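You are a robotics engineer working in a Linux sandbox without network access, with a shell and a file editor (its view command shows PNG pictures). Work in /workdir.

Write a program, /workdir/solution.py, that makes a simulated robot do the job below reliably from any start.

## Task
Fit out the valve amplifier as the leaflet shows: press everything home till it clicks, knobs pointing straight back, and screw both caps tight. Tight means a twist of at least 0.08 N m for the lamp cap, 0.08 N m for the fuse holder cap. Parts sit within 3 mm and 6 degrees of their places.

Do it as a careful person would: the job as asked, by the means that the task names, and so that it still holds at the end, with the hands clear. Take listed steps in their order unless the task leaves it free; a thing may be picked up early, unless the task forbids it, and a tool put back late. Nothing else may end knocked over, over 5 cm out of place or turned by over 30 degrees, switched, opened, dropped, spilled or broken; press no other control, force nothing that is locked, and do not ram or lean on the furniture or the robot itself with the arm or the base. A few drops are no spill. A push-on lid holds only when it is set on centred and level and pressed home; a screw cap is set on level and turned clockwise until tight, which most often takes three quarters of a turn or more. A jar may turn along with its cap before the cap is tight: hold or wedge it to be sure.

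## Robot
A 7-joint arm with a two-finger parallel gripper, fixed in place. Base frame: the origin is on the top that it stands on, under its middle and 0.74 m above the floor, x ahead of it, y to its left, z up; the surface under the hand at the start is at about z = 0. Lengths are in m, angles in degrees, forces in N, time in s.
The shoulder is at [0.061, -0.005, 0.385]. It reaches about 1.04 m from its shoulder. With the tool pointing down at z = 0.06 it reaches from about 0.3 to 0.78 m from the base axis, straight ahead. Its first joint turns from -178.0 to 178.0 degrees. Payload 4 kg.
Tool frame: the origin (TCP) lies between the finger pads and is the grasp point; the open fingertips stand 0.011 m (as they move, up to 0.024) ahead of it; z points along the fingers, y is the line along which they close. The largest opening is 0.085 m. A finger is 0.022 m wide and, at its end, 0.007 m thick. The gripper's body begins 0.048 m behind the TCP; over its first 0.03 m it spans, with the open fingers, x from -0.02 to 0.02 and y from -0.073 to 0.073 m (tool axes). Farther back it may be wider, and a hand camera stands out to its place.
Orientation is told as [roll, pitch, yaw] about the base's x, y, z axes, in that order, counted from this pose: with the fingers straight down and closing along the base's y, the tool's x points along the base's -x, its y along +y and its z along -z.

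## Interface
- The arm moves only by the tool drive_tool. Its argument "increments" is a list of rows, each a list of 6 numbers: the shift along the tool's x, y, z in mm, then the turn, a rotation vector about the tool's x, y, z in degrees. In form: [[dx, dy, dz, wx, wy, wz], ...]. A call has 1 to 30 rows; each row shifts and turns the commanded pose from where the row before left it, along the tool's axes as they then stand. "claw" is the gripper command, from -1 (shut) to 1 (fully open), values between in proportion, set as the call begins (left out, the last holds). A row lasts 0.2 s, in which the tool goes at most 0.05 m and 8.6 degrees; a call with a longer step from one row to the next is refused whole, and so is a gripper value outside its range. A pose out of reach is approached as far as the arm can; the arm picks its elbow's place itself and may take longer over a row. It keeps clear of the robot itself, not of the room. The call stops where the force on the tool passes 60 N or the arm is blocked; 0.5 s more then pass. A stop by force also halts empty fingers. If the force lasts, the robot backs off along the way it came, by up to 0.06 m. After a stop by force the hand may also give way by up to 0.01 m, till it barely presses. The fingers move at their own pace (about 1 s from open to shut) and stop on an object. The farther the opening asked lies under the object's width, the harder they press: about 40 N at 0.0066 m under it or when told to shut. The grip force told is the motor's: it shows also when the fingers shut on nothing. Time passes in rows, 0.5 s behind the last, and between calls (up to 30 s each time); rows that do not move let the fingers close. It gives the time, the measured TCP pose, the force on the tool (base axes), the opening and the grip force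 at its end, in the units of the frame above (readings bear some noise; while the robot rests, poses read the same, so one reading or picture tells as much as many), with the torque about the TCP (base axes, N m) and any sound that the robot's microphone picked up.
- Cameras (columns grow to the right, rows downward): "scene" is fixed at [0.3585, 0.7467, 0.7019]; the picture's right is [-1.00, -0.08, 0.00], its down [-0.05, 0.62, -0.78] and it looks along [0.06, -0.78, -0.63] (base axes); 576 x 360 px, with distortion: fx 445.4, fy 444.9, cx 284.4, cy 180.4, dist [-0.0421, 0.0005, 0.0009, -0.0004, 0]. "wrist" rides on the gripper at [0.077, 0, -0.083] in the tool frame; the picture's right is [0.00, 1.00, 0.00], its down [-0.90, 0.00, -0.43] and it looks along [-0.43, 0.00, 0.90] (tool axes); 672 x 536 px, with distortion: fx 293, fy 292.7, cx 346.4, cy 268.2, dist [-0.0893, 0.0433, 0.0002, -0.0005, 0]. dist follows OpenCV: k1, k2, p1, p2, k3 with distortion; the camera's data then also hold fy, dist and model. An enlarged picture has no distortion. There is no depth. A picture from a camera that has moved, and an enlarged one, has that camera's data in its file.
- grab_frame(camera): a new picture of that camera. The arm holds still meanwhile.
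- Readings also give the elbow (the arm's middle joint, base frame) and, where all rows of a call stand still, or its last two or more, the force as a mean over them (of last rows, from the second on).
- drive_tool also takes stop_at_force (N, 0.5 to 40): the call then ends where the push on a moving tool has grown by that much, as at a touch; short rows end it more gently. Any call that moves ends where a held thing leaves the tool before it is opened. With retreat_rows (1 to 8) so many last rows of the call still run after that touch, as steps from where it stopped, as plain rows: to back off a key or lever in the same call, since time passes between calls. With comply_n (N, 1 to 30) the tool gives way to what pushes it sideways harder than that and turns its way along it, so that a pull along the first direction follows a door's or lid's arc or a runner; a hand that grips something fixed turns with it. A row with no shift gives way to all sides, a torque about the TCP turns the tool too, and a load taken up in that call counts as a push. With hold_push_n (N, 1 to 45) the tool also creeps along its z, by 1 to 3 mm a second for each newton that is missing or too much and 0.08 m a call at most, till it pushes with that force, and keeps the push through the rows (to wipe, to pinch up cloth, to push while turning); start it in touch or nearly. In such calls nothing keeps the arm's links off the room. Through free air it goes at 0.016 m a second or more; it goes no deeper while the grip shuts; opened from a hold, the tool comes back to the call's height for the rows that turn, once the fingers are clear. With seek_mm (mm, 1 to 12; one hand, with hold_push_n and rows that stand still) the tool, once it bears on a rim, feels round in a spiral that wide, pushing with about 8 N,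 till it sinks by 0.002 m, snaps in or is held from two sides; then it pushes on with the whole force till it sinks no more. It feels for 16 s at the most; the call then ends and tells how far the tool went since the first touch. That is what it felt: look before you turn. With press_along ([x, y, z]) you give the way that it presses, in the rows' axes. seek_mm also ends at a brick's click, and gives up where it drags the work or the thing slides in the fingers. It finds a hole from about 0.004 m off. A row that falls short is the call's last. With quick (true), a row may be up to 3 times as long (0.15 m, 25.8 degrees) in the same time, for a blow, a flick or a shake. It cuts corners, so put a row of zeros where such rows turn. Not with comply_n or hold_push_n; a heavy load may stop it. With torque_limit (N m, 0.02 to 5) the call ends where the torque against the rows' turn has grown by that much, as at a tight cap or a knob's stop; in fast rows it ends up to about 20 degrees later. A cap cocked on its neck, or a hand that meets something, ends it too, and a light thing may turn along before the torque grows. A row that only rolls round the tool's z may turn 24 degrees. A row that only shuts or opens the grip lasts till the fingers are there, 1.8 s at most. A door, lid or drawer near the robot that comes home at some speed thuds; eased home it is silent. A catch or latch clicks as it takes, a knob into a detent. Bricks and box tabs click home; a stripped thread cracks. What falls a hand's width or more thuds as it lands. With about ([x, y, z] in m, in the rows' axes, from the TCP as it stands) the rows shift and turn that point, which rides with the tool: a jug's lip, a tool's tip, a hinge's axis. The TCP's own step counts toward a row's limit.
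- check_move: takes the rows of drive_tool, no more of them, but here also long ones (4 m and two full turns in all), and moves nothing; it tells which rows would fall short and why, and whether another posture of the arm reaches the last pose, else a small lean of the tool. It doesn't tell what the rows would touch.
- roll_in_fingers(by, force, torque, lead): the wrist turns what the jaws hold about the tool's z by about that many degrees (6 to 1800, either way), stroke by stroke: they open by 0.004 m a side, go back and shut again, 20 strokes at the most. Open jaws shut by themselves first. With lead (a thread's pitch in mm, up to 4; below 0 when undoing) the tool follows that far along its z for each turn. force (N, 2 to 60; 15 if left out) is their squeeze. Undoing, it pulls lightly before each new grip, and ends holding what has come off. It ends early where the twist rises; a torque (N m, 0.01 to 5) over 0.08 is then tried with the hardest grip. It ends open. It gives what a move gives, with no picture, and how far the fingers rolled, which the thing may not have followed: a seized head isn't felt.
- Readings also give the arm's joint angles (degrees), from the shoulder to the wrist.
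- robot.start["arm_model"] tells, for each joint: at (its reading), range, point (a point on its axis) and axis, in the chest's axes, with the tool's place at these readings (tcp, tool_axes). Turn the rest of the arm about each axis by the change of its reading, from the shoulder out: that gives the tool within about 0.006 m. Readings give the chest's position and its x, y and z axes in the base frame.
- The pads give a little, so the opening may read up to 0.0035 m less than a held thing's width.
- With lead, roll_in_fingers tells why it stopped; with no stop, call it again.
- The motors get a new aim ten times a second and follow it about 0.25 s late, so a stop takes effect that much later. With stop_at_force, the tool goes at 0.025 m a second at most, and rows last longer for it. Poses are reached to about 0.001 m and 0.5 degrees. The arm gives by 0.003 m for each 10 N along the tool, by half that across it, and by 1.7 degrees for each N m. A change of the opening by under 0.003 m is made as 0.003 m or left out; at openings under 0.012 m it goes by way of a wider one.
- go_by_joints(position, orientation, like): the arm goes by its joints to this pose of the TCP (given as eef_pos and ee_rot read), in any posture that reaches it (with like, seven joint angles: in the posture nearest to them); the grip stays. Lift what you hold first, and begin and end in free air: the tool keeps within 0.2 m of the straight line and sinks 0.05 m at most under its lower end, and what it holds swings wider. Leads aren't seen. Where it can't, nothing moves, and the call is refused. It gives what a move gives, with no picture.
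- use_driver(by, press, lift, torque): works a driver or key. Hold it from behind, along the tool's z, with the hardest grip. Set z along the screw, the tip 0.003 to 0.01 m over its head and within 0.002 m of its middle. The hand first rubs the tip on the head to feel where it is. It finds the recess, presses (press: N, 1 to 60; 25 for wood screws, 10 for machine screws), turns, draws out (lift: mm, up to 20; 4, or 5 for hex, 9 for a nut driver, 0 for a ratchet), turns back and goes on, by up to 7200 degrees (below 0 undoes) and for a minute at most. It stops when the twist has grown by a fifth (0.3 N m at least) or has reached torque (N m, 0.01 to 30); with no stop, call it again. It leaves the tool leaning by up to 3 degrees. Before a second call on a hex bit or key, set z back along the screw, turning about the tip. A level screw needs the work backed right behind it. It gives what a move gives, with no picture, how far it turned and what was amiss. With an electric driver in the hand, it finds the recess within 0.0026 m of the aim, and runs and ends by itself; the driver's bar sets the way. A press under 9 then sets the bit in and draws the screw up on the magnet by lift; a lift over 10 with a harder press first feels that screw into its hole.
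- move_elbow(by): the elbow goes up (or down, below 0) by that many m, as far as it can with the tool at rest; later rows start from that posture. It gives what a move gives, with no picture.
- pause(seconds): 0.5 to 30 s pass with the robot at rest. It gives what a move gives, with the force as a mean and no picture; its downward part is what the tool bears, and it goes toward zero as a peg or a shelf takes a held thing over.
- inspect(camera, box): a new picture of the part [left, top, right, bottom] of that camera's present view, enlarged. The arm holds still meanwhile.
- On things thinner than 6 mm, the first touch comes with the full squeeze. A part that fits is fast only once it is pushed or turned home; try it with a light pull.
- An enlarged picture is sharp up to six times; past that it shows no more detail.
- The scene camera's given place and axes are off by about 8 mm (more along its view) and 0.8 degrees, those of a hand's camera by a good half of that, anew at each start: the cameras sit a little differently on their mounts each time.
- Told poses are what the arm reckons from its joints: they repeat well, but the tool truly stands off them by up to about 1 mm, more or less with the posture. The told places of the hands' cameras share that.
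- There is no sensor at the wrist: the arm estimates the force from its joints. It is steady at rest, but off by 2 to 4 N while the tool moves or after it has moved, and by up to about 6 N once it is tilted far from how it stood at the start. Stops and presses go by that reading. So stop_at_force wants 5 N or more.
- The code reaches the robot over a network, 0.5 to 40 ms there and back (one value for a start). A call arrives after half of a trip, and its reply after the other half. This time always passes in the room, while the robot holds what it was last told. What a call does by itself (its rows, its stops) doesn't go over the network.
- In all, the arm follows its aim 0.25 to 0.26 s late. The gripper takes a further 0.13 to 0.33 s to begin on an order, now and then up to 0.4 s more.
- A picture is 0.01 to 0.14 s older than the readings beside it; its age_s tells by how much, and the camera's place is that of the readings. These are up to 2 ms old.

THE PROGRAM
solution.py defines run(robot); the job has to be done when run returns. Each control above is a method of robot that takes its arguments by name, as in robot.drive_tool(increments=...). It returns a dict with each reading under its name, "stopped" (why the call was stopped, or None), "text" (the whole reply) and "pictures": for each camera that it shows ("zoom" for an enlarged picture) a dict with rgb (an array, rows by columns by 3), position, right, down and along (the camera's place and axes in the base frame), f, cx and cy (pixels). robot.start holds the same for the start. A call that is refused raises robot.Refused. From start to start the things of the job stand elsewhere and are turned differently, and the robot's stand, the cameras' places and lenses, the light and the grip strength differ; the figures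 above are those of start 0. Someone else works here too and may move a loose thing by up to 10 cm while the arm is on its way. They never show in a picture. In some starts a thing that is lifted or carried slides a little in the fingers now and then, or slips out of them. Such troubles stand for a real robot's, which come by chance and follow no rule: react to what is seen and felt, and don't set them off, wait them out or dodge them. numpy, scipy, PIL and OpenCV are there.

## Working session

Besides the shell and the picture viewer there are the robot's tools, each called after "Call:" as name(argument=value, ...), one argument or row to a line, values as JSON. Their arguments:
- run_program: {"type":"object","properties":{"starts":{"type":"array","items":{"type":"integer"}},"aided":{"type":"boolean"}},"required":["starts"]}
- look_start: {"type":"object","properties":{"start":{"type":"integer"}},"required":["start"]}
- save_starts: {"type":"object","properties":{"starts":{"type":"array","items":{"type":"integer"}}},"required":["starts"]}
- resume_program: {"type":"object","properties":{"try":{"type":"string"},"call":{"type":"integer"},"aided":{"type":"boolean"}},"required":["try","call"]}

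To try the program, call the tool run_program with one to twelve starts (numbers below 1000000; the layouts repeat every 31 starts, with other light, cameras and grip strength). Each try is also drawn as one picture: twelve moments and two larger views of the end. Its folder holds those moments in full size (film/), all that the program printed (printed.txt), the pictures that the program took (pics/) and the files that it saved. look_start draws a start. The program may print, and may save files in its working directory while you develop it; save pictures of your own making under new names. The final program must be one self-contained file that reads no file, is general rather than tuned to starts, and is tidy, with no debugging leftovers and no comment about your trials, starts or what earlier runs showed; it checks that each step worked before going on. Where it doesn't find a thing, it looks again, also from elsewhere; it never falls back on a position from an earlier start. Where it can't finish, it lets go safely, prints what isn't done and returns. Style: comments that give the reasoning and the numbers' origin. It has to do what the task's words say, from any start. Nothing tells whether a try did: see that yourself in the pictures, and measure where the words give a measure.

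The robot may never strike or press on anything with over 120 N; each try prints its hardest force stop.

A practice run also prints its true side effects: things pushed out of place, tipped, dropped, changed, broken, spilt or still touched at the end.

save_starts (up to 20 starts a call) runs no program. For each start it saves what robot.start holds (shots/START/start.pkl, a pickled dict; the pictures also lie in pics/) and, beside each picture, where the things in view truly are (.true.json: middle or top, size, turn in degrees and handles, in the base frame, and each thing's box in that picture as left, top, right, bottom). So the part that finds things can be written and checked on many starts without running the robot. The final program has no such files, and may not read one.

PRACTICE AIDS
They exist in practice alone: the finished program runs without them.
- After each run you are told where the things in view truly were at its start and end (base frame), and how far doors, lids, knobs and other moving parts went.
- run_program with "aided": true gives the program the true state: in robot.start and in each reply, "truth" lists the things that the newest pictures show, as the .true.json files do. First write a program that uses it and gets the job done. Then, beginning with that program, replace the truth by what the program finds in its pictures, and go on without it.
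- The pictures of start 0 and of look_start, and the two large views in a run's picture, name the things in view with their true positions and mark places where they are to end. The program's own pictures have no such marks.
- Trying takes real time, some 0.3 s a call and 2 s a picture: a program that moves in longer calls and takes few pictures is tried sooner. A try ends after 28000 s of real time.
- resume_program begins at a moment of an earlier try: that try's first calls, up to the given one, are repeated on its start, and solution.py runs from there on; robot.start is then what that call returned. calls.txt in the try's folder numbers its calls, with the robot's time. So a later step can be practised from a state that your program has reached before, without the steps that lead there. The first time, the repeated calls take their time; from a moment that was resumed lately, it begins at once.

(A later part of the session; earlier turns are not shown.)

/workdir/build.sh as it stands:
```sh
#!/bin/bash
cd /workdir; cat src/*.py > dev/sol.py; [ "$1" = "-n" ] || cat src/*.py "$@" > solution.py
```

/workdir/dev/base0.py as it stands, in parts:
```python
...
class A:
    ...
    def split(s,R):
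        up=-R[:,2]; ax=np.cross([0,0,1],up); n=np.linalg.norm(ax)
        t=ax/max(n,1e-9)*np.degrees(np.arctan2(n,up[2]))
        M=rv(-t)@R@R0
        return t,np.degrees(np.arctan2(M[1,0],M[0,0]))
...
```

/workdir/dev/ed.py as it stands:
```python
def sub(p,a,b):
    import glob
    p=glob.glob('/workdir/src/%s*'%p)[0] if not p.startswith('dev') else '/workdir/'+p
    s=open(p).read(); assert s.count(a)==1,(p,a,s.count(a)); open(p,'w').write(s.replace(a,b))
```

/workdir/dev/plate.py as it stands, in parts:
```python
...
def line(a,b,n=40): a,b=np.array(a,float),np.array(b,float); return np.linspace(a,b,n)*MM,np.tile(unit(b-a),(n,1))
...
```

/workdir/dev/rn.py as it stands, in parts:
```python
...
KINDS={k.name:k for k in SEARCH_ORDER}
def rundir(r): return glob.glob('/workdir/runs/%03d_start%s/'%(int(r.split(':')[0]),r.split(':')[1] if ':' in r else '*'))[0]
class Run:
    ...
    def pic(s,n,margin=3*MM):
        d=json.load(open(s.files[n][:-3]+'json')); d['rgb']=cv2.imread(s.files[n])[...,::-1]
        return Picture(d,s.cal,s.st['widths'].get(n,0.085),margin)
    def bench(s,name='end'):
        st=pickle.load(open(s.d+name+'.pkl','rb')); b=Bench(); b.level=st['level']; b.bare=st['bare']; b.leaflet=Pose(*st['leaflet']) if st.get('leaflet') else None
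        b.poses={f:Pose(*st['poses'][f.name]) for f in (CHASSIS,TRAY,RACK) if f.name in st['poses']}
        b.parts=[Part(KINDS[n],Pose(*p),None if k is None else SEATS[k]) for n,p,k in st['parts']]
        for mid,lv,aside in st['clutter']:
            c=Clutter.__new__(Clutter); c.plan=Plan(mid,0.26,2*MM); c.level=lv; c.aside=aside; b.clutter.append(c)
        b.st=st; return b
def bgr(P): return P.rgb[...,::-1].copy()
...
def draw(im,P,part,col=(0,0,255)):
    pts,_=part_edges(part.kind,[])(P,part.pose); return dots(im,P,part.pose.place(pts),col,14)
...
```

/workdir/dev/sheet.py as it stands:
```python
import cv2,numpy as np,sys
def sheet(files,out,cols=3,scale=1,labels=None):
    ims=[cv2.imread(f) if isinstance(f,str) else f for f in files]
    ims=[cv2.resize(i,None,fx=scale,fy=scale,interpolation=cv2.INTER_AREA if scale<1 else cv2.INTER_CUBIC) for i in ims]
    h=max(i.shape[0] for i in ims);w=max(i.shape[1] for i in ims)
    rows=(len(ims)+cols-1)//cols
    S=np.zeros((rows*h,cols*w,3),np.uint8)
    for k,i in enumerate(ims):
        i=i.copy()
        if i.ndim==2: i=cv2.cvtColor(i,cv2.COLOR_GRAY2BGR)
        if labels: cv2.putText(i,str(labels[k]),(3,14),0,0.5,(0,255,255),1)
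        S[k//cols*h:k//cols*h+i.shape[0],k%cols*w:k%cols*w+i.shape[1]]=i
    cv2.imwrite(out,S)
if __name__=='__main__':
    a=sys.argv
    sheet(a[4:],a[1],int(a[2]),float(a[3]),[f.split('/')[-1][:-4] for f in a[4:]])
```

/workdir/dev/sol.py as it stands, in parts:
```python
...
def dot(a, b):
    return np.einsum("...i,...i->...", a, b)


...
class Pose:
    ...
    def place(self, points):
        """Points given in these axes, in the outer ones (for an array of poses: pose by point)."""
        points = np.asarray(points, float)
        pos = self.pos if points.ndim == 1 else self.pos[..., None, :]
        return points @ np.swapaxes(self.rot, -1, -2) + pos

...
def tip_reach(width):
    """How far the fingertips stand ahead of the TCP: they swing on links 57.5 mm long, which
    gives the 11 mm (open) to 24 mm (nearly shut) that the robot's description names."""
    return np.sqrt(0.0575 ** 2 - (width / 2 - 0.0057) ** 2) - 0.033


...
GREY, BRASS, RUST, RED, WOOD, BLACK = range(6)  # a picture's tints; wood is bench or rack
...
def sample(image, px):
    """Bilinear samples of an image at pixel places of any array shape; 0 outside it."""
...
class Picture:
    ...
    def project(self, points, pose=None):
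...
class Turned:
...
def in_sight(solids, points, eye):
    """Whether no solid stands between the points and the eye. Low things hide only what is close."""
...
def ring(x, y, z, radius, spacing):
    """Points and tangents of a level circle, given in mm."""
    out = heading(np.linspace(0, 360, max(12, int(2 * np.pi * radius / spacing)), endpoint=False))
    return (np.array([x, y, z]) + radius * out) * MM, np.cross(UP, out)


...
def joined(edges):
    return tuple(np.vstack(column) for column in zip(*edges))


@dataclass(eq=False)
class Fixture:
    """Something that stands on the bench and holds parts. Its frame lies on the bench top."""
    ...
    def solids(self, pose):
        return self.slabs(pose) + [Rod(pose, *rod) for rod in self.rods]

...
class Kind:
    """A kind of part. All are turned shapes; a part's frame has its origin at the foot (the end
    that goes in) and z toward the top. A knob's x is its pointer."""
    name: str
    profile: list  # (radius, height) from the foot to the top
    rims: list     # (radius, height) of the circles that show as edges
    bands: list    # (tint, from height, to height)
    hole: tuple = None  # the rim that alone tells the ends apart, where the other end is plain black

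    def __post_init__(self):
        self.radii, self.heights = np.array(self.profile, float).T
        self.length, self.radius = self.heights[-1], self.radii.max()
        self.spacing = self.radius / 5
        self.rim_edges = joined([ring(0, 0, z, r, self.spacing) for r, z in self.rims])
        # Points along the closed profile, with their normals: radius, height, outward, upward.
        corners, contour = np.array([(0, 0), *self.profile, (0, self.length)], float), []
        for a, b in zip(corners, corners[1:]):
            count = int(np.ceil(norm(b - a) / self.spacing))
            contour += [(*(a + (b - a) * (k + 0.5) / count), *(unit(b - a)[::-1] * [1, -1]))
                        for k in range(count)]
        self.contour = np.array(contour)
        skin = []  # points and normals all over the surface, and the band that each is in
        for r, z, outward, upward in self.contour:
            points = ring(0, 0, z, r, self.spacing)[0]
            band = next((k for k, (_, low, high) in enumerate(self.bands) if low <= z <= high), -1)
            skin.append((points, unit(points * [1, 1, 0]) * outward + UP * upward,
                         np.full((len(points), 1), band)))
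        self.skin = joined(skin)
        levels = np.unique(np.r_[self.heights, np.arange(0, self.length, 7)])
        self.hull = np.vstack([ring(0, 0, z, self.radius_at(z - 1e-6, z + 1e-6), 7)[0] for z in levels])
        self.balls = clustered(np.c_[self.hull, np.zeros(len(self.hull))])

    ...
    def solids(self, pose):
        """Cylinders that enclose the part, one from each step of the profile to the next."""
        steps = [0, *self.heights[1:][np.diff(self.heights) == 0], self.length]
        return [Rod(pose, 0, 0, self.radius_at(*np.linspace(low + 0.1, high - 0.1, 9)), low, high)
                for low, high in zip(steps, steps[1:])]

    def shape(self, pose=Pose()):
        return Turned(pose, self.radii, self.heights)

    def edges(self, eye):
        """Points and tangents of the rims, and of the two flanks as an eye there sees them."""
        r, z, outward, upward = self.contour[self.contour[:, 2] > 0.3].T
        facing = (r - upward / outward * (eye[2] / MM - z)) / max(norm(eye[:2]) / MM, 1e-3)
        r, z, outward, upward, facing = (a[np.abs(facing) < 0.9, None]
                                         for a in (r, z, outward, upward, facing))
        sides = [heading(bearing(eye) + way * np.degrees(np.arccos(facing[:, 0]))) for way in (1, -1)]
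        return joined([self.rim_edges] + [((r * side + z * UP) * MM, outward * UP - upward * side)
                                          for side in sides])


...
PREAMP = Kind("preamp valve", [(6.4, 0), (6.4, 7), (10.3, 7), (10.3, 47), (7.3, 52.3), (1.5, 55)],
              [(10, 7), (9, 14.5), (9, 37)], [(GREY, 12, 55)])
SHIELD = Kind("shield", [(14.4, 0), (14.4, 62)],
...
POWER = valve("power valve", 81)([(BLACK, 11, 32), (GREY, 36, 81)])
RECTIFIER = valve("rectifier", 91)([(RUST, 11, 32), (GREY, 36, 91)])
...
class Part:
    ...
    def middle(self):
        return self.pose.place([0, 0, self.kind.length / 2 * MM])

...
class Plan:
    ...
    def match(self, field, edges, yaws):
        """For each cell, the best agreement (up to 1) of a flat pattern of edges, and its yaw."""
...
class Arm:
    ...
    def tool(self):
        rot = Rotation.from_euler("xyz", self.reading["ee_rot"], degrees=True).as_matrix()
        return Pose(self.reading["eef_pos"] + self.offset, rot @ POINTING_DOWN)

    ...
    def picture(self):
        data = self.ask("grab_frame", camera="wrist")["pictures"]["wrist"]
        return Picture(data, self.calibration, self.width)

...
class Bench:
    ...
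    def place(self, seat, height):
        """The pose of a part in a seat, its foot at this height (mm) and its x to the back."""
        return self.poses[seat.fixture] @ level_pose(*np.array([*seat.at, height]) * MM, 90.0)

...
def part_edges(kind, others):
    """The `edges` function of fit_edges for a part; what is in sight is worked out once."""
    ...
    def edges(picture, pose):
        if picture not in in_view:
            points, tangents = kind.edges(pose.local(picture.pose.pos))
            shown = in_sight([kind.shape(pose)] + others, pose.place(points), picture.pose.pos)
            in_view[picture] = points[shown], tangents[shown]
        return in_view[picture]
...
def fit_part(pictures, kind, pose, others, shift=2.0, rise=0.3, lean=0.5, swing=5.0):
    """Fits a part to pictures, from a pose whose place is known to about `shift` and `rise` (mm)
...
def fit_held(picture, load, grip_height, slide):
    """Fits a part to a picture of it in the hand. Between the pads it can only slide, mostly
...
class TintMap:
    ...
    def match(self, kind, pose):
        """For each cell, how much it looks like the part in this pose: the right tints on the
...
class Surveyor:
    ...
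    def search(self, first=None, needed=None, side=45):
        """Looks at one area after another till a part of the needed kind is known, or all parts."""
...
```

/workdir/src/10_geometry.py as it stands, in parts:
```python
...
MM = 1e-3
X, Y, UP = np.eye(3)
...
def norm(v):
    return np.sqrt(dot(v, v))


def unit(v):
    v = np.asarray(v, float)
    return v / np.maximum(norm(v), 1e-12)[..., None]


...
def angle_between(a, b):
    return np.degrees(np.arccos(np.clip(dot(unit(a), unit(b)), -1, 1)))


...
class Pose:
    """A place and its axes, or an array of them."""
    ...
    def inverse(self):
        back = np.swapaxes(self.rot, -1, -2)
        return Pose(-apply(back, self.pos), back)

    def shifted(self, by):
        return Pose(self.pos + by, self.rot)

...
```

```bash
cd /workdir; cat src/25_*.py; grep -h " held " runs/02[012]_*/ev.txt | awk '{a=$0; sub(/.* a/,"",a); split(a,b," "); if (b[1]+0>4) print}' | cut -c1-120 | head -60; grep -h " held " runs/02[012]_*/ev.txt | wc -l
```

```text
# --------------------------------------------------------------------------------------
# Pictures
# --------------------------------------------------------------------------------------

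# The wrist camera as it is told, in the tool's frame (columns: right, down, along).
CAMERA_MOUNT = Pose([0.077, 0, -0.083], about(Y, -25.47) @ about(UP, 90))

# Colours are judged after the chassis's cream plate has been balanced to PLATE_RGB. A hue is
# 100 * log(red / green) and 100 * log(blue / green); shade moves it along the line given here.
PLATE_RGB = np.array([175, 170, 137])
HUES = {"grey": ((-7, 4), (5, -12)), "brass": ((10, -62), (38, -160)), "rust": ((40, -42), (55, -65)),
        "red": ((75, 0), (170, 0)), "bench": ((13, -32), (40, -88)), "rack": ((18, -19), (33, -48)),
        "felt": ((-19, -22), (-45, -17)), "cloth": ((-21, 24), (-65, 70)),
        "maroon": ((28, 0), (55, -15)), "plate": ((3, -24), (8, -32))}
GREY, BRASS, RUST, RED, WOOD, BLACK = range(6)  # a picture's tints; wood is bench or rack
HUE_RANGE = 170


@functools.cache
def hue_table():
    """For each hue, how like it is to each of HUES (0 to 1)."""
    steps = np.arange(-HUE_RANGE, HUE_RANGE + 1)
    hues = np.stack(np.meshgrid(steps, steps, indexing="ij"), -1)[:, :, None]
    start, end = np.moveaxis(np.array(list(HUES.values()), float), 1, 0)
    share = np.clip(dot(hues - start, end - start) / dot(end - start, end - start), 0, 1)
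    likeness = np.exp(-norm(hues - start - share[..., None] * (end - start)) / 3)
    return (likeness / likeness.sum(-1, keepdims=True)).astype(np.float32)


def sample(image, px):
    """Bilinear samples of an image at pixel places of any array shape; 0 outside it."""
    flat = px.reshape(-1, 2).astype(np.float32)
    padded = np.zeros((-(-max(len(flat), 1) // 256) * 256, 2), np.float32)
    padded[:len(flat)] = flat
    values = cv2.remap(image, padded.reshape(-1, 256, 2), None, cv2.INTER_LINEAR)
    return values.reshape(len(padded), -1)[:len(flat)].reshape(px.shape[:-1] + image.shape[2:])


@dataclass
class Calibration:
    mount_error: Pose = field(default_factory=Pose)  # takes the told camera pose to the true one
    plate_rgb: tuple = tuple(PLATE_RGB)              # the plate's colour in today's light

    def balanced(self, rgb):
        return (rgb * (PLATE_RGB / self.plate_rgb)).astype(np.float32)

    def likeness(self, rgb):
        """How like each of HUES these colours are."""
        logs = 100 * np.log(self.balanced(rgb) + 5)  # the 5 keeps grain from colouring dark places
        red, blue = (np.clip(logs[..., k] - logs[..., 1], -HUE_RANGE, HUE_RANGE).round().astype(int)
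                     for k in (0, 2))
        return hue_table()[red + HUE_RANGE, blue + HUE_RANGE]


class Picture:
    """A picture from the wrist camera, taken with the fingers `width` apart. What it shows
    within `margin` of the fingers is not used."""

    def __init__(self, data, calibration, width, margin=3 * MM):
        self.rgb, self.calibration = np.asarray(data["rgb"]), calibration
        axes = np.stack([data["right"], data["down"], data["along"]], -1)
        self.told = Pose(data["position"], Rotation.from_matrix(axes).as_matrix())
        self.tool = self.told @ CAMERA_MOUNT.inverse()
        self.focal = np.array([data["f"], data.get("fy", data["f"])])
        self.centre = np.array([data["cx"], data["cy"]]) - 0.5  # told from the pixels' corners
        self.dist = np.array(data.get("dist", np.zeros(5)), float)
        self.size = np.array(self.rgb.shape[1::-1])
        hand = self.covered([self.tool.place(corners) for corners, _ in hand_blocks(width)[:12]], margin)
        self.open = np.pad(255 * (1 - hand)[4:-4, 4:-4], 4)
        tone = self.tone()
        dx, dy = (cv2.Sobel(tone, -1, *order, scale=1 / 8) for order in ((1, 0), (0, 1)))
        self.tensor = np.dstack([dot(dx, dx), dot(dx, dy), dot(dy, dy)])
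        self.grain = max(float(np.median(np.sqrt(self.tensor[..., 0] + self.tensor[..., 2]))), 0.03)

    @property
    def pose(self):
        return self.told @ self.calibration.mount_error

    def tone(self):
        """The square root of the brightness, which evens out edges in shade and in glare."""
        return cv2.GaussianBlur(np.sqrt(self.rgb.astype(np.float32)), (0, 0), 0.7)

    def tints(self):
        """For each pixel, how grey, brass, rust, red, wood and black it is (0 to 255)."""
        rgb = cv2.GaussianBlur(self.rgb.astype(np.float32), (0, 0), 0.8)
        like = self.calibration.likeness(rgb)
        black = like[..., GREY] * np.clip((85 - self.calibration.balanced(rgb)[..., 1]) / 30, 0, 1)
        wood = like[..., WOOD] + like[..., WOOD + 1]
        return (255 * np.dstack([like[..., :WOOD], wood, black])).astype(np.uint8)

    def project(self, points, pose=None):
        local = (pose or self.pose).local(points)
        xy = np.clip(local[..., :2] / np.maximum(local[..., 2:], 1e-3), -3, 3)
        if self.dist.any():
            k1, k2, p1, p2 = self.dist[:4]
            r2 = np.minimum(dot(xy, xy), 3)[..., None]
            xy = xy * (1 + k1 * r2 + k2 * r2 ** 2 + 2 * (xy @ [p2, p1])[..., None]) + r2 * [p2, p1]
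        return xy * self.focal + self.centre

    def pixel_size(self, point):
        return self.pose.local(point)[..., 2] / self.focal[0]

    def covered(self, bodies, margin):
        """Which pixels show one of these convex bodies, each given by its corners."""
        mask = np.zeros(self.rgb.shape[:2], np.uint8)
        for corners in bodies:
            points = (corners[:, None] + margin * np.vstack([np.eye(3), -np.eye(3)])).reshape(-1, 3)
            px = self.project(points[self.pose.local(points)[:, 2] > 5 * MM])
            if len(px) > 2:
                cv2.fillConvexPoly(mask, cv2.convexHull(px.round().astype(np.int32)), 1)
        return mask

    def shows(self, px):
        return sample(self.open, px) == 255

    def colours(self, points):
        """The colours of those points that lie in the picture."""
        px = self.project(points)
        return sample(self.rgb, px[self.shows(px)])


873 t1486  held 68/79 d (-1.1 -1.0 0.3) a4.4  TAKEN T(-1.5 -0.2 -2.8)/175
287 t416 STOP stopped in row 3: the held thing left the tool; the commanded pose is now the measured one
318 t511 STOP stopped in row 27: the held thing left the tool; the commanded pose is now the measured one
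376 t584  held 71/32 d (-2.9 0.6 -0.3) a4.2  TAKEN T(0.7 0.2 -0.4)/2
262 t405  held 76/63 d (-2.2 1.5 -0.5) a4.3  TAKEN T(-0.6 0.9 -0.2)/2
593 t957  held 72/93 d (-2.6 -3.5 -1.3) a8.4  TAKEN T(-2.6 -2.2 -1.7)/1
281 t398  held 77/31 d (-2.4 0.3 0.1) a4.1  TAKEN T(-0.4 0.8 -0.5)/2
569 t824  held 91/36 d (-1.9 1.6 1.8) a6.2  TAKEN 
577 t830 STOP stopped in row 2: the held thing left the tool; the commanded pose is now the measured one
465
```

```bash
cd /workdir; cat > dev/e5.py <<'E'
from rn import *
R=Run('22:2'); P=R.pic(593,0.5*MM)
G=Run('22:2').pic(584)
# approximate the prior: upright in the hand
tip=tip_reach(0.021)
pose=Pose(P.tool.pos+[0.0005,0.0,-(63.0-12.8)*MM+0.0])
load=Part(PREAMP,P.tool.inverse()@pose)
ims=[]
for dx in (0,-2,2):
    l=Part(PREAMP,load.pose.shifted(X*dx*MM))
    S=fit_held(P,l,0.030,3)
    print(dx,S.edges,S.tints,(S.part.pose.pos-pose.pos)*1e3,angle_between(S.part.pose.axis,UP))
    ims.append(draw(draw(bgr(P),P,Part(PREAMP,P.tool@l.pose),(255,0,0)),P,S.part))
cv2.imwrite('../view/a.png',np.hstack([cv2.resize(i[0:430,180:500],None,fx=1.6,fy=1.6) for i in ims]))
E
cd dev; python3 e5.py
```

```text
0 0.6079191818296866 0.9067409182804486 [-0.79930141 -0.88664898 -3.50450711] 3.704014369375491
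-2 0.5439434895340637 0.9153993068586473 [-0.96062346 -1.92291665 -6.63633964] 2.2706353607845675
2 0.667255417404617 0.9018048468865948 [-0.87490486 -1.02995219 -2.00573558] 7.655220266444093
```

View /workdir/view/a.png

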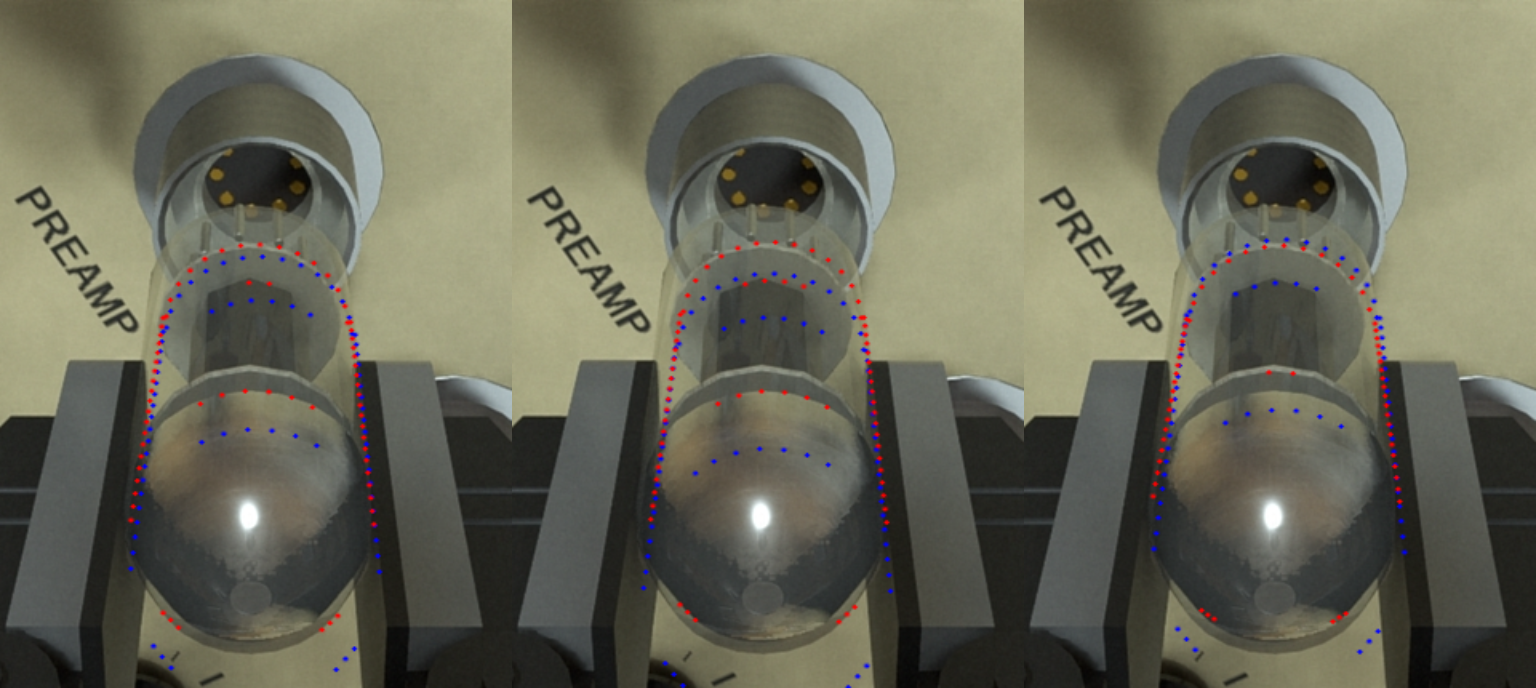

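```bash
cd /workdir; grep -h "examine preamp" runs/022_start{0,5,9,1}/ev.txt | head; grep  "shifted" -B2 runs/022_start{0,5,1}/ev.txt | cut -c1-150
```

```text
78 t130 examine preamp valve (541 268 11) LY-145/89 73/84 ok T(-1.7 1.8 0.1)/90
82 t139 examine preamp valve (245 526 10) LY167/90 74/92 ok T(-1.5 -0.3 -1.0)/90
93 t164 examine preamp valve (193 515 10) LY-87/89 77/84 ok T(0.9 -0.3 -0.7)/90
85 t143 examine preamp valve (195 597 9) LY68/89 69/88 ok T(1.8 0.7 -0.1)/90
96 t162 examine preamp valve (188 504 9) LY63/88 78/87 ok T(2.4 1.0 -1.1)/90
runs/022_start0/ev.txt-623 t991 PLAN preamp valve (386 300 11) LY86/91 c3.3 a37 h31 tilt54 -> seat cpu0
runs/022_start0/ev.txt-629 t1007  glance preamp valve 34/62 d (-5.1 2.3 0.0) a1.6 z11.4  T(3.0 1.5 0.1)/90 
runs/022_start0/ev.txt:629 t1007 TROUBLE the preamp valve has shifted
runs/022_start0/ev.txt-631 t1010 PLAN preamp valve (381 302 11) LY84/91 c3.4 a37 h31 tilt54 -> seat cpu0
runs/022_start0/ev.txt-635 t1014  glance preamp valve 74/80 d (-4.9 -0.6 0.0) a1.2 z11.4  T(-1.4 0.8 0.2)/90 
runs/022_start0/ev.txt:635 t1014 TROUBLE the preamp valve has shifted
--
runs/022_start5/ev.txt-575 t936 PLAN preamp valve (118 361 10) LY91/91 c3.5 a45 h31 tilt46 -> seat cpu0
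runs/022_start5/ev.txt-580 t945  glance preamp valve 51/50 d (-6.6 -0.8 0.0) a7.7 z10.5  T(-0.5 -1.3 -0.9)/90 
runs/022_start5/ev.txt:580 t945 TROUBLE the preamp valve has shifted
runs/022_start5/ev.txt-582 t949 PLAN preamp valve (115 360 10) LY83/91 c3.5 a45 h31 tilt46 -> seat cpu0
runs/022_start5/ev.txt-586 t953  glance preamp valve 79/49 d (-3.8 2.9 0.0) a5.7 z10.5  T(-1.6 1.2 -0.9)/90 
runs/022_start5/ev.txt:586 t953 TROUBLE the preamp valve has shifted
--
runs/022_start1/ev.txt-572 t886 PLAN preamp valve (176 476 9) LY61/88 c5.3 a90 h21 tilt2 -> lay cpu2
runs/022_start1/ev.txt-576 t892  glance preamp valve 69/81 d (3.2 3.5 -0.0) a0.4 z9.1  T(2.1 1.2 -1.0)/90 
runs/022_start1/ev.txt:576 t892 TROUBLE the preamp valve has shifted
```

```bash
cd /workdir; python3 dev/rn.py 4 0.55 22:0 72 75 78 629 22:9 87 90 93 22:5 82; sed -n '/^612 /,/^636 /p' runs/022_start0/log.txt | cut -c1-190
```

```text
612 drive incre=2 stop_=7.0 t 971.0 [541.6, 269.4, 27.4] [1, 0, 132] F [0.1, -0.9, 0.7] Tz 0.03 w 67.7 0 q [37, 62, 14, 83, -19, 39, -62]  
613 drive incre=1 claw=-0.01 t 972.4 [542.3, 268.5, 27.7] [1, 0, 132] F [-1.3, -1.0, 1.6] Tz 0.17 w 55.8 40 q [37, 61, 14, 82, -19, 39, -62]  
   #  grip w55.8/55.0 f40 off (0.7 -0.1 0.1)
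614 drive incre=4 t 973.7 [542.2, 268.5, 47.4] [1, 0, 132] F [-0.7, -2.8, 1.7] Tz 0.02 w 55.8 40 q [37, 59, 14, 83, -19, 41, -63]  
615 drive incre=30 t 980.3 [407.8, 298.7, 107.0] [0, 0, -22] F [0.0, -1.2, -0.5] Tz 0.13 w 55.8 40 q [19, 51, -35, 103, 43, 41, 80]  
616 drive incre=3 t 981.4 [391.6, 300.0, 107.7] [0, 0, 0] F [0.0, -2.4, 0.5] Tz 0.14 w 55.8 40 q [17, 52, -40, 105, 49, 42, 96]  
617 go_by  t 984.5 [392.1, 299.9, 107.3] [0, 0, 0] F [-1.0, 0.1, 0.1] Tz 0.07 w 55.8 40 q [40, 44, -2, 106, 3, 30, 136]  
618 drive incre=2 t 985.4 [391.7, 298.6, 52.1] [0, 0, 0] F [0.6, -0.7, 0.2] Tz 0.05 w 55.8 40 q [40, 51, -2, 106, 4, 23, 134]  
619 drive incre=4 stop_=7.0 t 986.8 [392.1, 299.1, 33.4] [0, 0, 0] F [-1.1, -1.9, 0.7] Tz 0.1 w 55.8 39 q [40, 53, -2, 106, 5, 21, 134]  
620 drive incre=6 stop_=7.0 t 988.6 [392.1, 299.3, 27.8] [0, 0, 0] F [-1.0, -1.5, 0.6] Tz 0.11 w 55.8 40 q [40, 54, -2, 106, 5, 20, 134]  stopped in row 6: the force on the tool changed by a
621 drive incre=1 claw=0.58 t 989.7 [392.1, 299.3, 27.7] [0, 0, 0] F [-0.8, -1.2, 0.0] Tz 0.12 w 67.3 0 q [40, 54, -2, 106, 5, 20, 134]  
622 drive incre=5 t 991.2 [392.1, 299.9, 67.4] [0, 0, 0] F [-0.7, 0.0, 1.4] Tz 0.0 w 67.3 0 q [40, 49, -3, 106, 5, 25, 133]  
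623 inspect
   #  glance preamp valve 41/37 d (-5.9 0.4 0.3) a4.4 z11.4  T(7.3 -0.7 0.1)/90 
   # PLAN preamp valve (386 300 11) LY86/91 c3.3 a37 h31 tilt54 -> seat cpu0
624 drive incre=1 claw=-0.22 t 992.9 [392.1, 299.8, 67.5] [0, 0, 0] F [-0.6, 0.0, 1.4] Tz 0.0 w 33.3 0 q [40, 49, -3, 106, 5, 25, 133]  
625 drive incre=30 t 999.5 [408.0, 302.1, 136.4] [37, -1, 170] F [0.5, -1.0, 3.0] Tz 0.06 w 33.3 0 q [75, 72, 56, 68, -27, 88, -36]  
626 drive incre=12 t 1002.4 [388.9, 321.6, 157.8] [0, 54, 85] F [1.1, -2.7, 3.0] Tz 0.0 w 33.3 0 q [81, 88, 78, 51, -36, 111, -119]  
627 go_by  t 1005.7 [388.9, 322.8, 157.9] [0, 54, 86] F [0.1, -0.1, 2.9] Tz 0.19 w 33.3 0 q [65, 74, 19, 49, 9, 105, -147]  
628 drive incre=3 t 1006.9 [389.5, 322.8, 68.2] [0, 54, 85] F [1.8, -0.7, 3.2] Tz 0.03 w 33.3 0 q [65, 83, 19, 45, 6, 101, -150]  
629 inspect
   #  glance preamp valve 34/62 d (-5.1 2.3 0.0) a1.6 z11.4  T(3.0 1.5 0.1)/90 
   # TROUBLE the preamp valve has shifted
630 drive incre=5 t 1008.4 [389.4, 322.5, 160.1] [0, 53, 85] F [1.5, -0.5, 4.2] Tz 0.05 w 33.3 0 q [66, 73, 20, 50, 8, 104, -147]  
631 drive incre=1 claw=1.0 t 1009.9 [389.5, 322.2, 159.6] [0, 53, 85] F [2.5, -1.0, 4.0] Tz -0.09 w 84.7 0 q [66, 73, 20, 50, 8, 104, -147]  
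   # PLAN preamp valve (381 302 11) LY84/91 c3.4 a37 h31 tilt54 -> seat cpu0
632 drive incre=1 claw=-0.22 t 1011.7 [389.7, 322.3, 159.7] [0, 53, 85] F [2.6, -1.1, 3.9] Tz -0.1 w 32.6 0 q [66, 73, 20, 50, 8, 104, -147]  
633 drive incre=3 t 1012.9 [385.3, 324.6, 98.8] [0, 54, 84] F [-0.5, 0.2, 3.3] Tz 0.33 w 32.6 0 q [65, 80, 20, 46, 6, 102, -150]  
634 drive incre=2 t 1013.8 [385.3, 324.2, 68.5] [1, 54, 84] F [-0.7, -2.7, 3.1] Tz 0.28 w 32.6 0 q [64, 83, 20, 44, 5, 102, -150]  
635 inspect
   #  glance preamp valve 74/80 d (-4.9 -0.6 0.0) a1.2 z11.4  T(-1.4 0.8 0.2)/90 
   # TROUBLE the preamp valve has shifted
636 drive incre=5 t 1015.4 [384.5, 325.0, 160.4] [0, 53, 84] F [0.5, -0.6, 3.3] Tz 0.03 w 32.6 0 q [65, 74, 19, 49, 7, 106, -148]  
```

View /workdir/view/a.png

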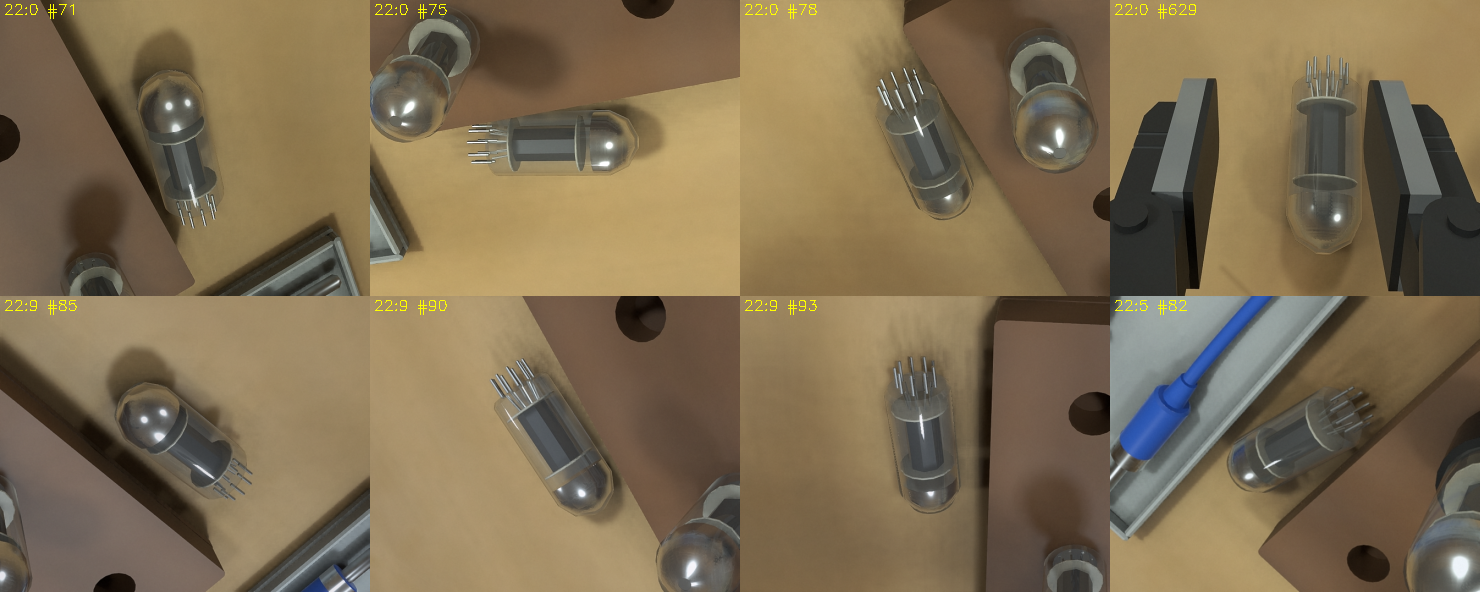

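```bash
cd /workdir; grep -h "examine \(rect\|power\)" runs/02[012]_start*/ev.txt | head; grep -l "examine \(rect\|power\)" runs/02[012]_start*/ev.txt; cat > dev/e6.py <<'E'
from rn import *
def prof(run,calls,kind,snap):
    R=Run(run); b=R.bench(snap); Ps=[R.pic(c) for c in calls]
    part=min([p for p in b.parts if p.kind is kind and p.lying],key=lambda p:norm(Ps[0].project(p.middle)-Ps[0].size/2))
    P=min(Ps,key=lambda P:abs(unit(P.pose.pos-part.middle)@part.pose.axis))
    side=unit(np.cross(part.pose.axis,P.pose.pos-part.middle))
    s=10 if kind is PREAMP else 7
    z,r=np.meshgrid(np.arange(-4,kind.length+5,1/s),np.arange(-18,18,1/s))
    im=sample(bgr(P),P.project(part.pose.pos+(z[...,None]*part.pose.axis+r[...,None]*side)*MM)).copy()
    im=np.clip(im*1.4,0,255).astype(np.uint8)
    for zz in range(0,int(kind.length)+5,5):
        cv2.line(im,((zz+4)*s,0),((zz+4)*s,25),(0,0,255)); cv2.putText(im,str(zz),((zz+4)*s-8,40),0,0.4,(0,0,255))
        for rr in (-10,-5,0,5,10): cv2.circle(im,((zz+4)*s,(rr+18)*s),1,(0,0,255),-1)
    return cv2.copyMakeBorder(im,0,360-im.shape[0],0,720-im.shape[1],0)
S=lambda r:sorted(glob.glob(rundir(r)+'s[0-9]*.pkl'))[0][-9:-4]
L=[prof('22:0',(71,75,78),PREAMP,S('22:0')),prof('22:9',(85,90,93),PREAMP,S('22:9'))]
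import re
for r in ('22:9','20:26'):
    l=[l for l in open(rundir(r)+'ev.txt') if re.search('examine (rect|power)',l)][0]; n=int(l.split()[0]); c=[k for k in Run(r).files if k<=n][-3:]
    L.append(prof(r,c,RECTIFIER if 'rect' in l else POWER,S(r)))
cv2.imwrite('../view/a.png',np.vstack([np.hstack(L[:2]),np.hstack(L[2:])]))
E
cd dev; python3 e6.py
```

```text
66 t96 examine rectifier (349 451 15) LY-87/92 77/80 ok T(-0.6 1.3 0.0)/92
83 t122 examine power valve (305 632 15) LY0/92 78/85 ok T(-0.2 0.8 -0.5)/93
67 t107 examine rectifier (358 404 14) LY-98/92 78/80 ok T(0.6 -0.5 -0.0)/92
67 t106 examine rectifier (358 404 14) LY-98/92 76/80 ok T(0.6 -0.5 -0.0)/92
runs/020_start26/ev.txt
runs/021_start9/ev.txt
runs/022_start9/ev.txt
```

View /workdir/view/a.png

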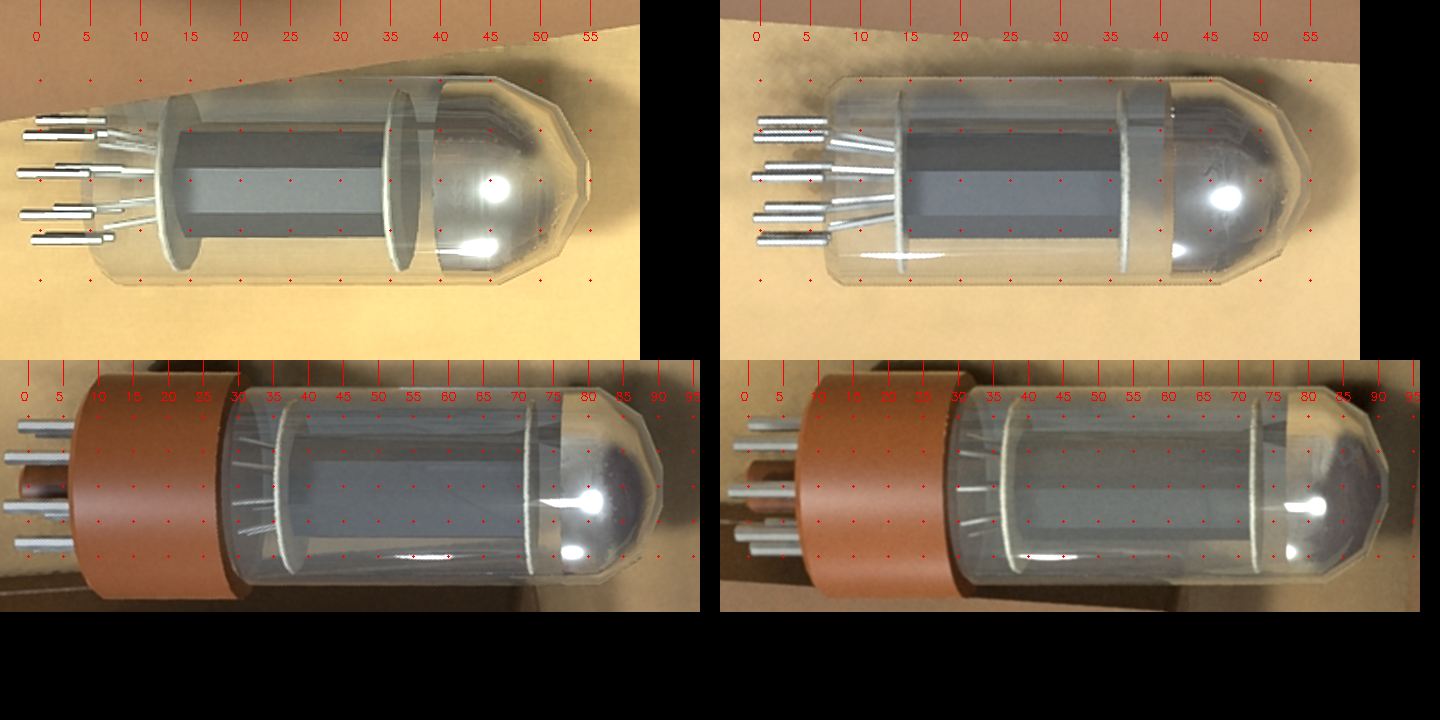

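```bash
cd /workdir; cp dev/sol.py dev/sol_old.py; cd dev; python3 - <<'E'
from ed import sub
sub('35','''@dataclass(eq=False)
class Kind:''','''def contour(profile, spacing):
    """Points along a turned shape's profile, with their normals: radius, height, outward, upward."""
    corners, points = np.array(profile, float), []
    for a, b in zip(corners, corners[1:]):
        count = int(np.ceil(norm(b - a) / spacing))
        points += [(*(a + (b - a) * (k + 0.5) / count), *(unit(b - a)[::-1] * [1, -1])) for k in range(count)]
    return np.array(points)


def creases(profile, spacing):
    """Points and tangents of a profile's blunt corners, and the normals of the faces on either side."""
    corners, rings = np.array(profile, float), [np.zeros((4, 0, 3))]
    for a, b, c in zip(corners, corners[1:], corners[2:]):
        if 0.5 < unit(b - a) @ unit(c - b) < 0.99:
            points, tangents = ring(0, 0, b[1], b[0], spacing)
            rings.append([points, tangents, *(rise * np.cross(tangents, UP) - run * UP
                                              for run, rise in (unit(b - a), unit(c - b)))])
    return np.concatenate(rings, 1)


@dataclass(eq=False)
class Kind:''')
sub('35','''where the other end is plain black
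''','''where the other end is plain black
    core: list = ()     # the profile of what is opaque, if the rest is glass
''')
sub('35','''        # Points along the closed profile, with their normals: radius, height, outward, upward.
        corners, contour = np.array([(0, 0), *self.profile, (0, self.length)], float), []
        for a, b in zip(corners, corners[1:]):
            count = int(np.ceil(norm(b - a) / self.spacing))
            contour += [(*(a + (b - a) * (k + 0.5) / count), *(unit(b - a)[::-1] * [1, -1]))
                        for k in range(count)]
        self.contour = np.array(contour)
        skin = []  # points and normals all over the surface, and the band that each is in
        for r, z, outward, upward in self.contour:
''','''        outlines = [profile for profile in (self.profile, self.core) if profile]
        flanks = np.vstack([contour(profile, self.spacing) for profile in outlines])
        self.flanks = np.unique(flanks[(flanks[:, 2] > 0.3) & (flanks[:, 0] > 0)], axis=0)
        self.creases = np.concatenate([creases(profile, self.spacing) for profile in outlines], 1)
        skin = []  # points and normals all over the surface, and the band that each is in
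        for r, z, outward, upward in contour([(0, 0), *self.profile, (0, self.length)], self.spacing):
''')
sub('35','''    def edges(self, eye):
        """Points and tangents of the rims, and of the two flanks as an eye there sees them."""
        r, z, outward, upward = self.contour[self.contour[:, 2] > 0.3].T
''','''    def opaque(self, pose):
        return Turned(pose, *np.array(self.core or self.profile, float).T)

    def edges(self, eye):
        """Points and tangents of the rims, and of the outline as an eye there sees it."""
        points, tangents, below, above = self.creases
        on_outline = dot(below, eye - points) * dot(above, eye - points) < 0
        r, z, outward, upward = self.flanks.T
''')
sub('35','''        return joined([self.rim_edges] + [((r * side + z * UP) * MM, outward * UP - upward * side)
                                          for side in sides])
''','''        return joined([self.rim_edges, (points[on_outline], tangents[on_outline])]
                      + [((r * side + z * UP) * MM, outward * UP - upward * side) for side in sides])
''')
sub('35','''              [(10, 7), (9, 14.5), (9, 37)], [(GREY, 12, 55)])''','''              [(9.1, 14.2), (9.1, 36.5), (9.4, 41)], [(GREY, 12, 55)],
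              core=[(0, 14), (5.2, 14), (5.2, 36), (0, 36), (0, 41), (9.4, 41), (9.4, 46.3), (6.7, 51.3), (1, 54)])''')
sub('57','shown = in_sight([kind.shape(pose)] + others, pose.place(points), picture.pose.pos)','shown = in_sight([kind.opaque(pose)] + others, pose.place(points), picture.pose.pos)')
E
cd ..; ./build.sh -n; cat > dev/e7.py <<'E'
# stability of single-picture fits from perturbed starts: e7.py module kind
import sys,importlib
if sys.argv[1]!='sol': sys.modules['sol']=importlib.import_module(sys.argv[1])
from rn import *
import re
TN={'knob':'amplifier knob','fuse':'mains fuse','bulb':'pilot bulb','shield':'valve shield','rectifier':'rectifier valve'}
rng=np.random.default_rng(1)
for name in sys.argv[2:]:
  kind=KINDS[name]; res={'glance':[],'held':[]}
  for d in sorted(glob.glob('../runs/02[12]_*/')):
    R=Run(d[8:11]+':'+re.search(r'start(\d+)',d)[1]); cur=None; cnt=collections.Counter()
    for l in open(d+'ev.txt'):
        if m:=re.search(r'PLAN (.*?) \(',l): cur=m[1]
        m=re.match(r'(\d+) \S+  (glance|held) .*T\(.*\)/(\d+)',l)
        if not m or cur!=name or int(m[3])>2 or int(m[1]) not in R.files or cnt[m[2]]>2: continue
        cnt[m[2]]+=1
        n=int(m[1]); P=R.pic(n,0.5*MM if m[2]=='held' else 3*MM)
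        T=[t for t in R.st['truths'][n] if t['name']==TN.get(name,name)]
        t=min(T,key=lambda t:norm(P.project(np.array(t['centre']))-P.size/2)); pose=Pose(np.array(t['centre'])-UP*(kind.length/2+0.7)*MM)
        b=R.bench(); others=[s for f,p in b.poses.items() for s in f.solids(p)]
        out=[]
        for k in range(6):
            if m[2]=='glance': S=fit_part([P],kind,pose.shifted(rng.normal(size=3)*[1.3,1.3,0]*np.array(MM)),others,rise=0.15,lean=0.3,swing=3)
            else:
                l_=P.tool.inverse()@pose; l_=l_.shifted(-Y*Part(kind,l_).middle[1]+X*rng.normal()*1.5*MM)
                S=fit_held(P,Part(kind,l_),0.55*kind.length*MM,3)
            out.append([*(S.part.pose.pos-pose.pos)/MM,angle_between(S.part.pose.axis,UP),S.edges,S.tints])
        out=np.array(out); res[m[2]].append([norm(out[:,:2]-np.median(out[:,:2],0)).max(),norm(out[:,:2]).max(),out[:,2].mean(),out[:,3].max(),out[:,4].min(),out[:,5].min()])
  for k,v in res.items():
    v=np.array(v)
    if len(v): print(name,k,len(v),'spread/err/dz/tilt/edges/tints\n med',np.median(v,0).round(2),'\n p90',np.percentile(v,90,0).round(2),'\n max',v.max(0).round(2),'\n min',v.min(0).round(2))
E
cd dev; (python3 e7.py sol_old "preamp valve" > /tmp/a.txt &  python3 e7.py sol "preamp valve" > /tmp/b.txt; wait); cat /tmp/a.txt /tmp/b.txt
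```

```text
preamp valve glance 33 spread/err/dz/tilt/edges/tints
 med [0.34 1.9  0.   0.09 0.75 0.77] 
 p90 [3.13 4.09 0.02 0.14 0.86 0.84] 
 max [4.92 5.52 0.03 0.23 0.9  0.86] 
 min [ 0.02  0.65 -0.02  0.03  0.43  0.48]
preamp valve held 30 spread/err/dz/tilt/edges/tints
 med [1.39 1.98 0.02 2.32 0.7  0.91] 
 p90 [3.72 3.22 0.77 4.05 0.83 0.93] 
 max [6.45 7.14 1.17 9.37 0.91 0.97] 
 min [ 0.26  1.12 -2.58  1.01  0.48  0.79]
preamp valve glance 33 spread/err/dz/tilt/edges/tints
 med [0.12 1.47 0.02 0.14 0.72 0.77] 
 p90 [0.42 2.3  0.03 0.23 0.76 0.84] 
 max [0.87 2.88 0.04 0.29 0.83 0.86] 
 min [ 0.01  0.41 -0.01  0.05  0.47  0.67]
preamp valve held 30 spread/err/dz/tilt/edges/tints
 med [0.95 1.64 0.7  1.53 0.65 0.91] 
 p90 [2.13 2.74 1.34 3.53 0.79 0.93] 
 max [2.83 3.68 1.64 4.91 0.85 0.96] 
 min [ 0.09  0.5  -0.97  0.17  0.48  0.83]
```

```bash
cd /workdir; cat > dev/e8.py <<'E'
from rn import *
import re
TN={'knob':'amplifier knob','fuse':'mains fuse','bulb':'pilot bulb','shield':'valve shield','rectifier':'rectifier valve'}
name=sys.argv[1]; kind=KINDS[name]; ims=[]
for a in sys.argv[2:]:
    if ':' in a: R=Run(a); ev=open(R.d+'ev.txt').read(); continue
    n=int(a); held=bool(re.search(r'\n%d \S+  held'%n,ev)); P=R.pic(n,0.5*MM if held else 3*MM)
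    T=[t for t in R.st['truths'][n] if t['name']==TN.get(name,name)]
    t=min(T,key=lambda t:norm(P.project(np.array(t['centre']))-P.size/2)); pose=Pose(np.array(t['centre'])-UP*(kind.length/2+0.7)*MM)
    b=R.bench(); others=[s for f,p in b.poses.items() for s in f.solids(p)]
    if held:
        l_=P.tool.inverse()@pose; l_=l_.shifted(-Y*Part(kind,l_).middle[1]); S=fit_held(P,Part(kind,l_),0.55*kind.length*MM,3)
    else: S=fit_part([P],kind,pose,others,rise=0.15,lean=0.3)
    print(n,held,((S.part.pose.pos-pose.pos)/MM).round(1),angle_between(S.part.pose.axis,UP).round(1),round(S.edges,2))
    pts,_=part_edges(kind,[])(P,S.part.pose); im=cv2.resize(np.clip(bgr(P)*1.3,0,255).astype(np.uint8),None,fx=2,fy=2,interpolation=cv2.INTER_CUBIC)
    px=P.project(S.part.pose.place(pts))*2+0.5
    for u,v in px: cv2.circle(im,(int(u*16),int(v*16)),18,(0,0,255),-1,cv2.LINE_AA,4)
    c=(px.min(0)+px.max(0))/2; h=np.ptp(px,axis=0).max()/2+40
    ims.append(cv2.resize(cv2.getRectSubPix(im,(int(1.3*h),int(2*h)),tuple(map(float,c))),(390,600)))
cv2.imwrite('../view/a.png',np.hstack(ims))
E
cd dev; grep -A4 "PLAN preamp" ../runs/022_start9/ev.txt | grep -e held -e glance | head -4; python3 e8.py "preamp valve" 22:2 584 593 570 580
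```

```text
723 t1105  glance preamp valve 80/78 d (-0.5 0.9 -0.0) a0.1 z12.8  T(1.2 -0.1 -0.7)/0 
731 t1116  held 73/92 d (-0.5 0.2 0.6) a0.7  TAKEN T(0.7 0.0 0.6)/2
745 t1134  glance preamp valve 89/77 d (0.8 0.2 0.0) a0.1 z12.8  T(1.2 -0.3 -0.7)/0 
754 t1149  held 76/89 d (-1.8 -1.0 0.0) a2.1  TAKEN T(1.1 0.4 -0.0)/1
584 False [-0.7  0.8  0. ] 0.2 0.68
593 True [-1.2  0.5  1.5] 1.1 0.58
570 True [-0.4  0.9  1.5] 0.7 0.72
580 False [-0.6  1.6  0. ] 0.0 0.75
```

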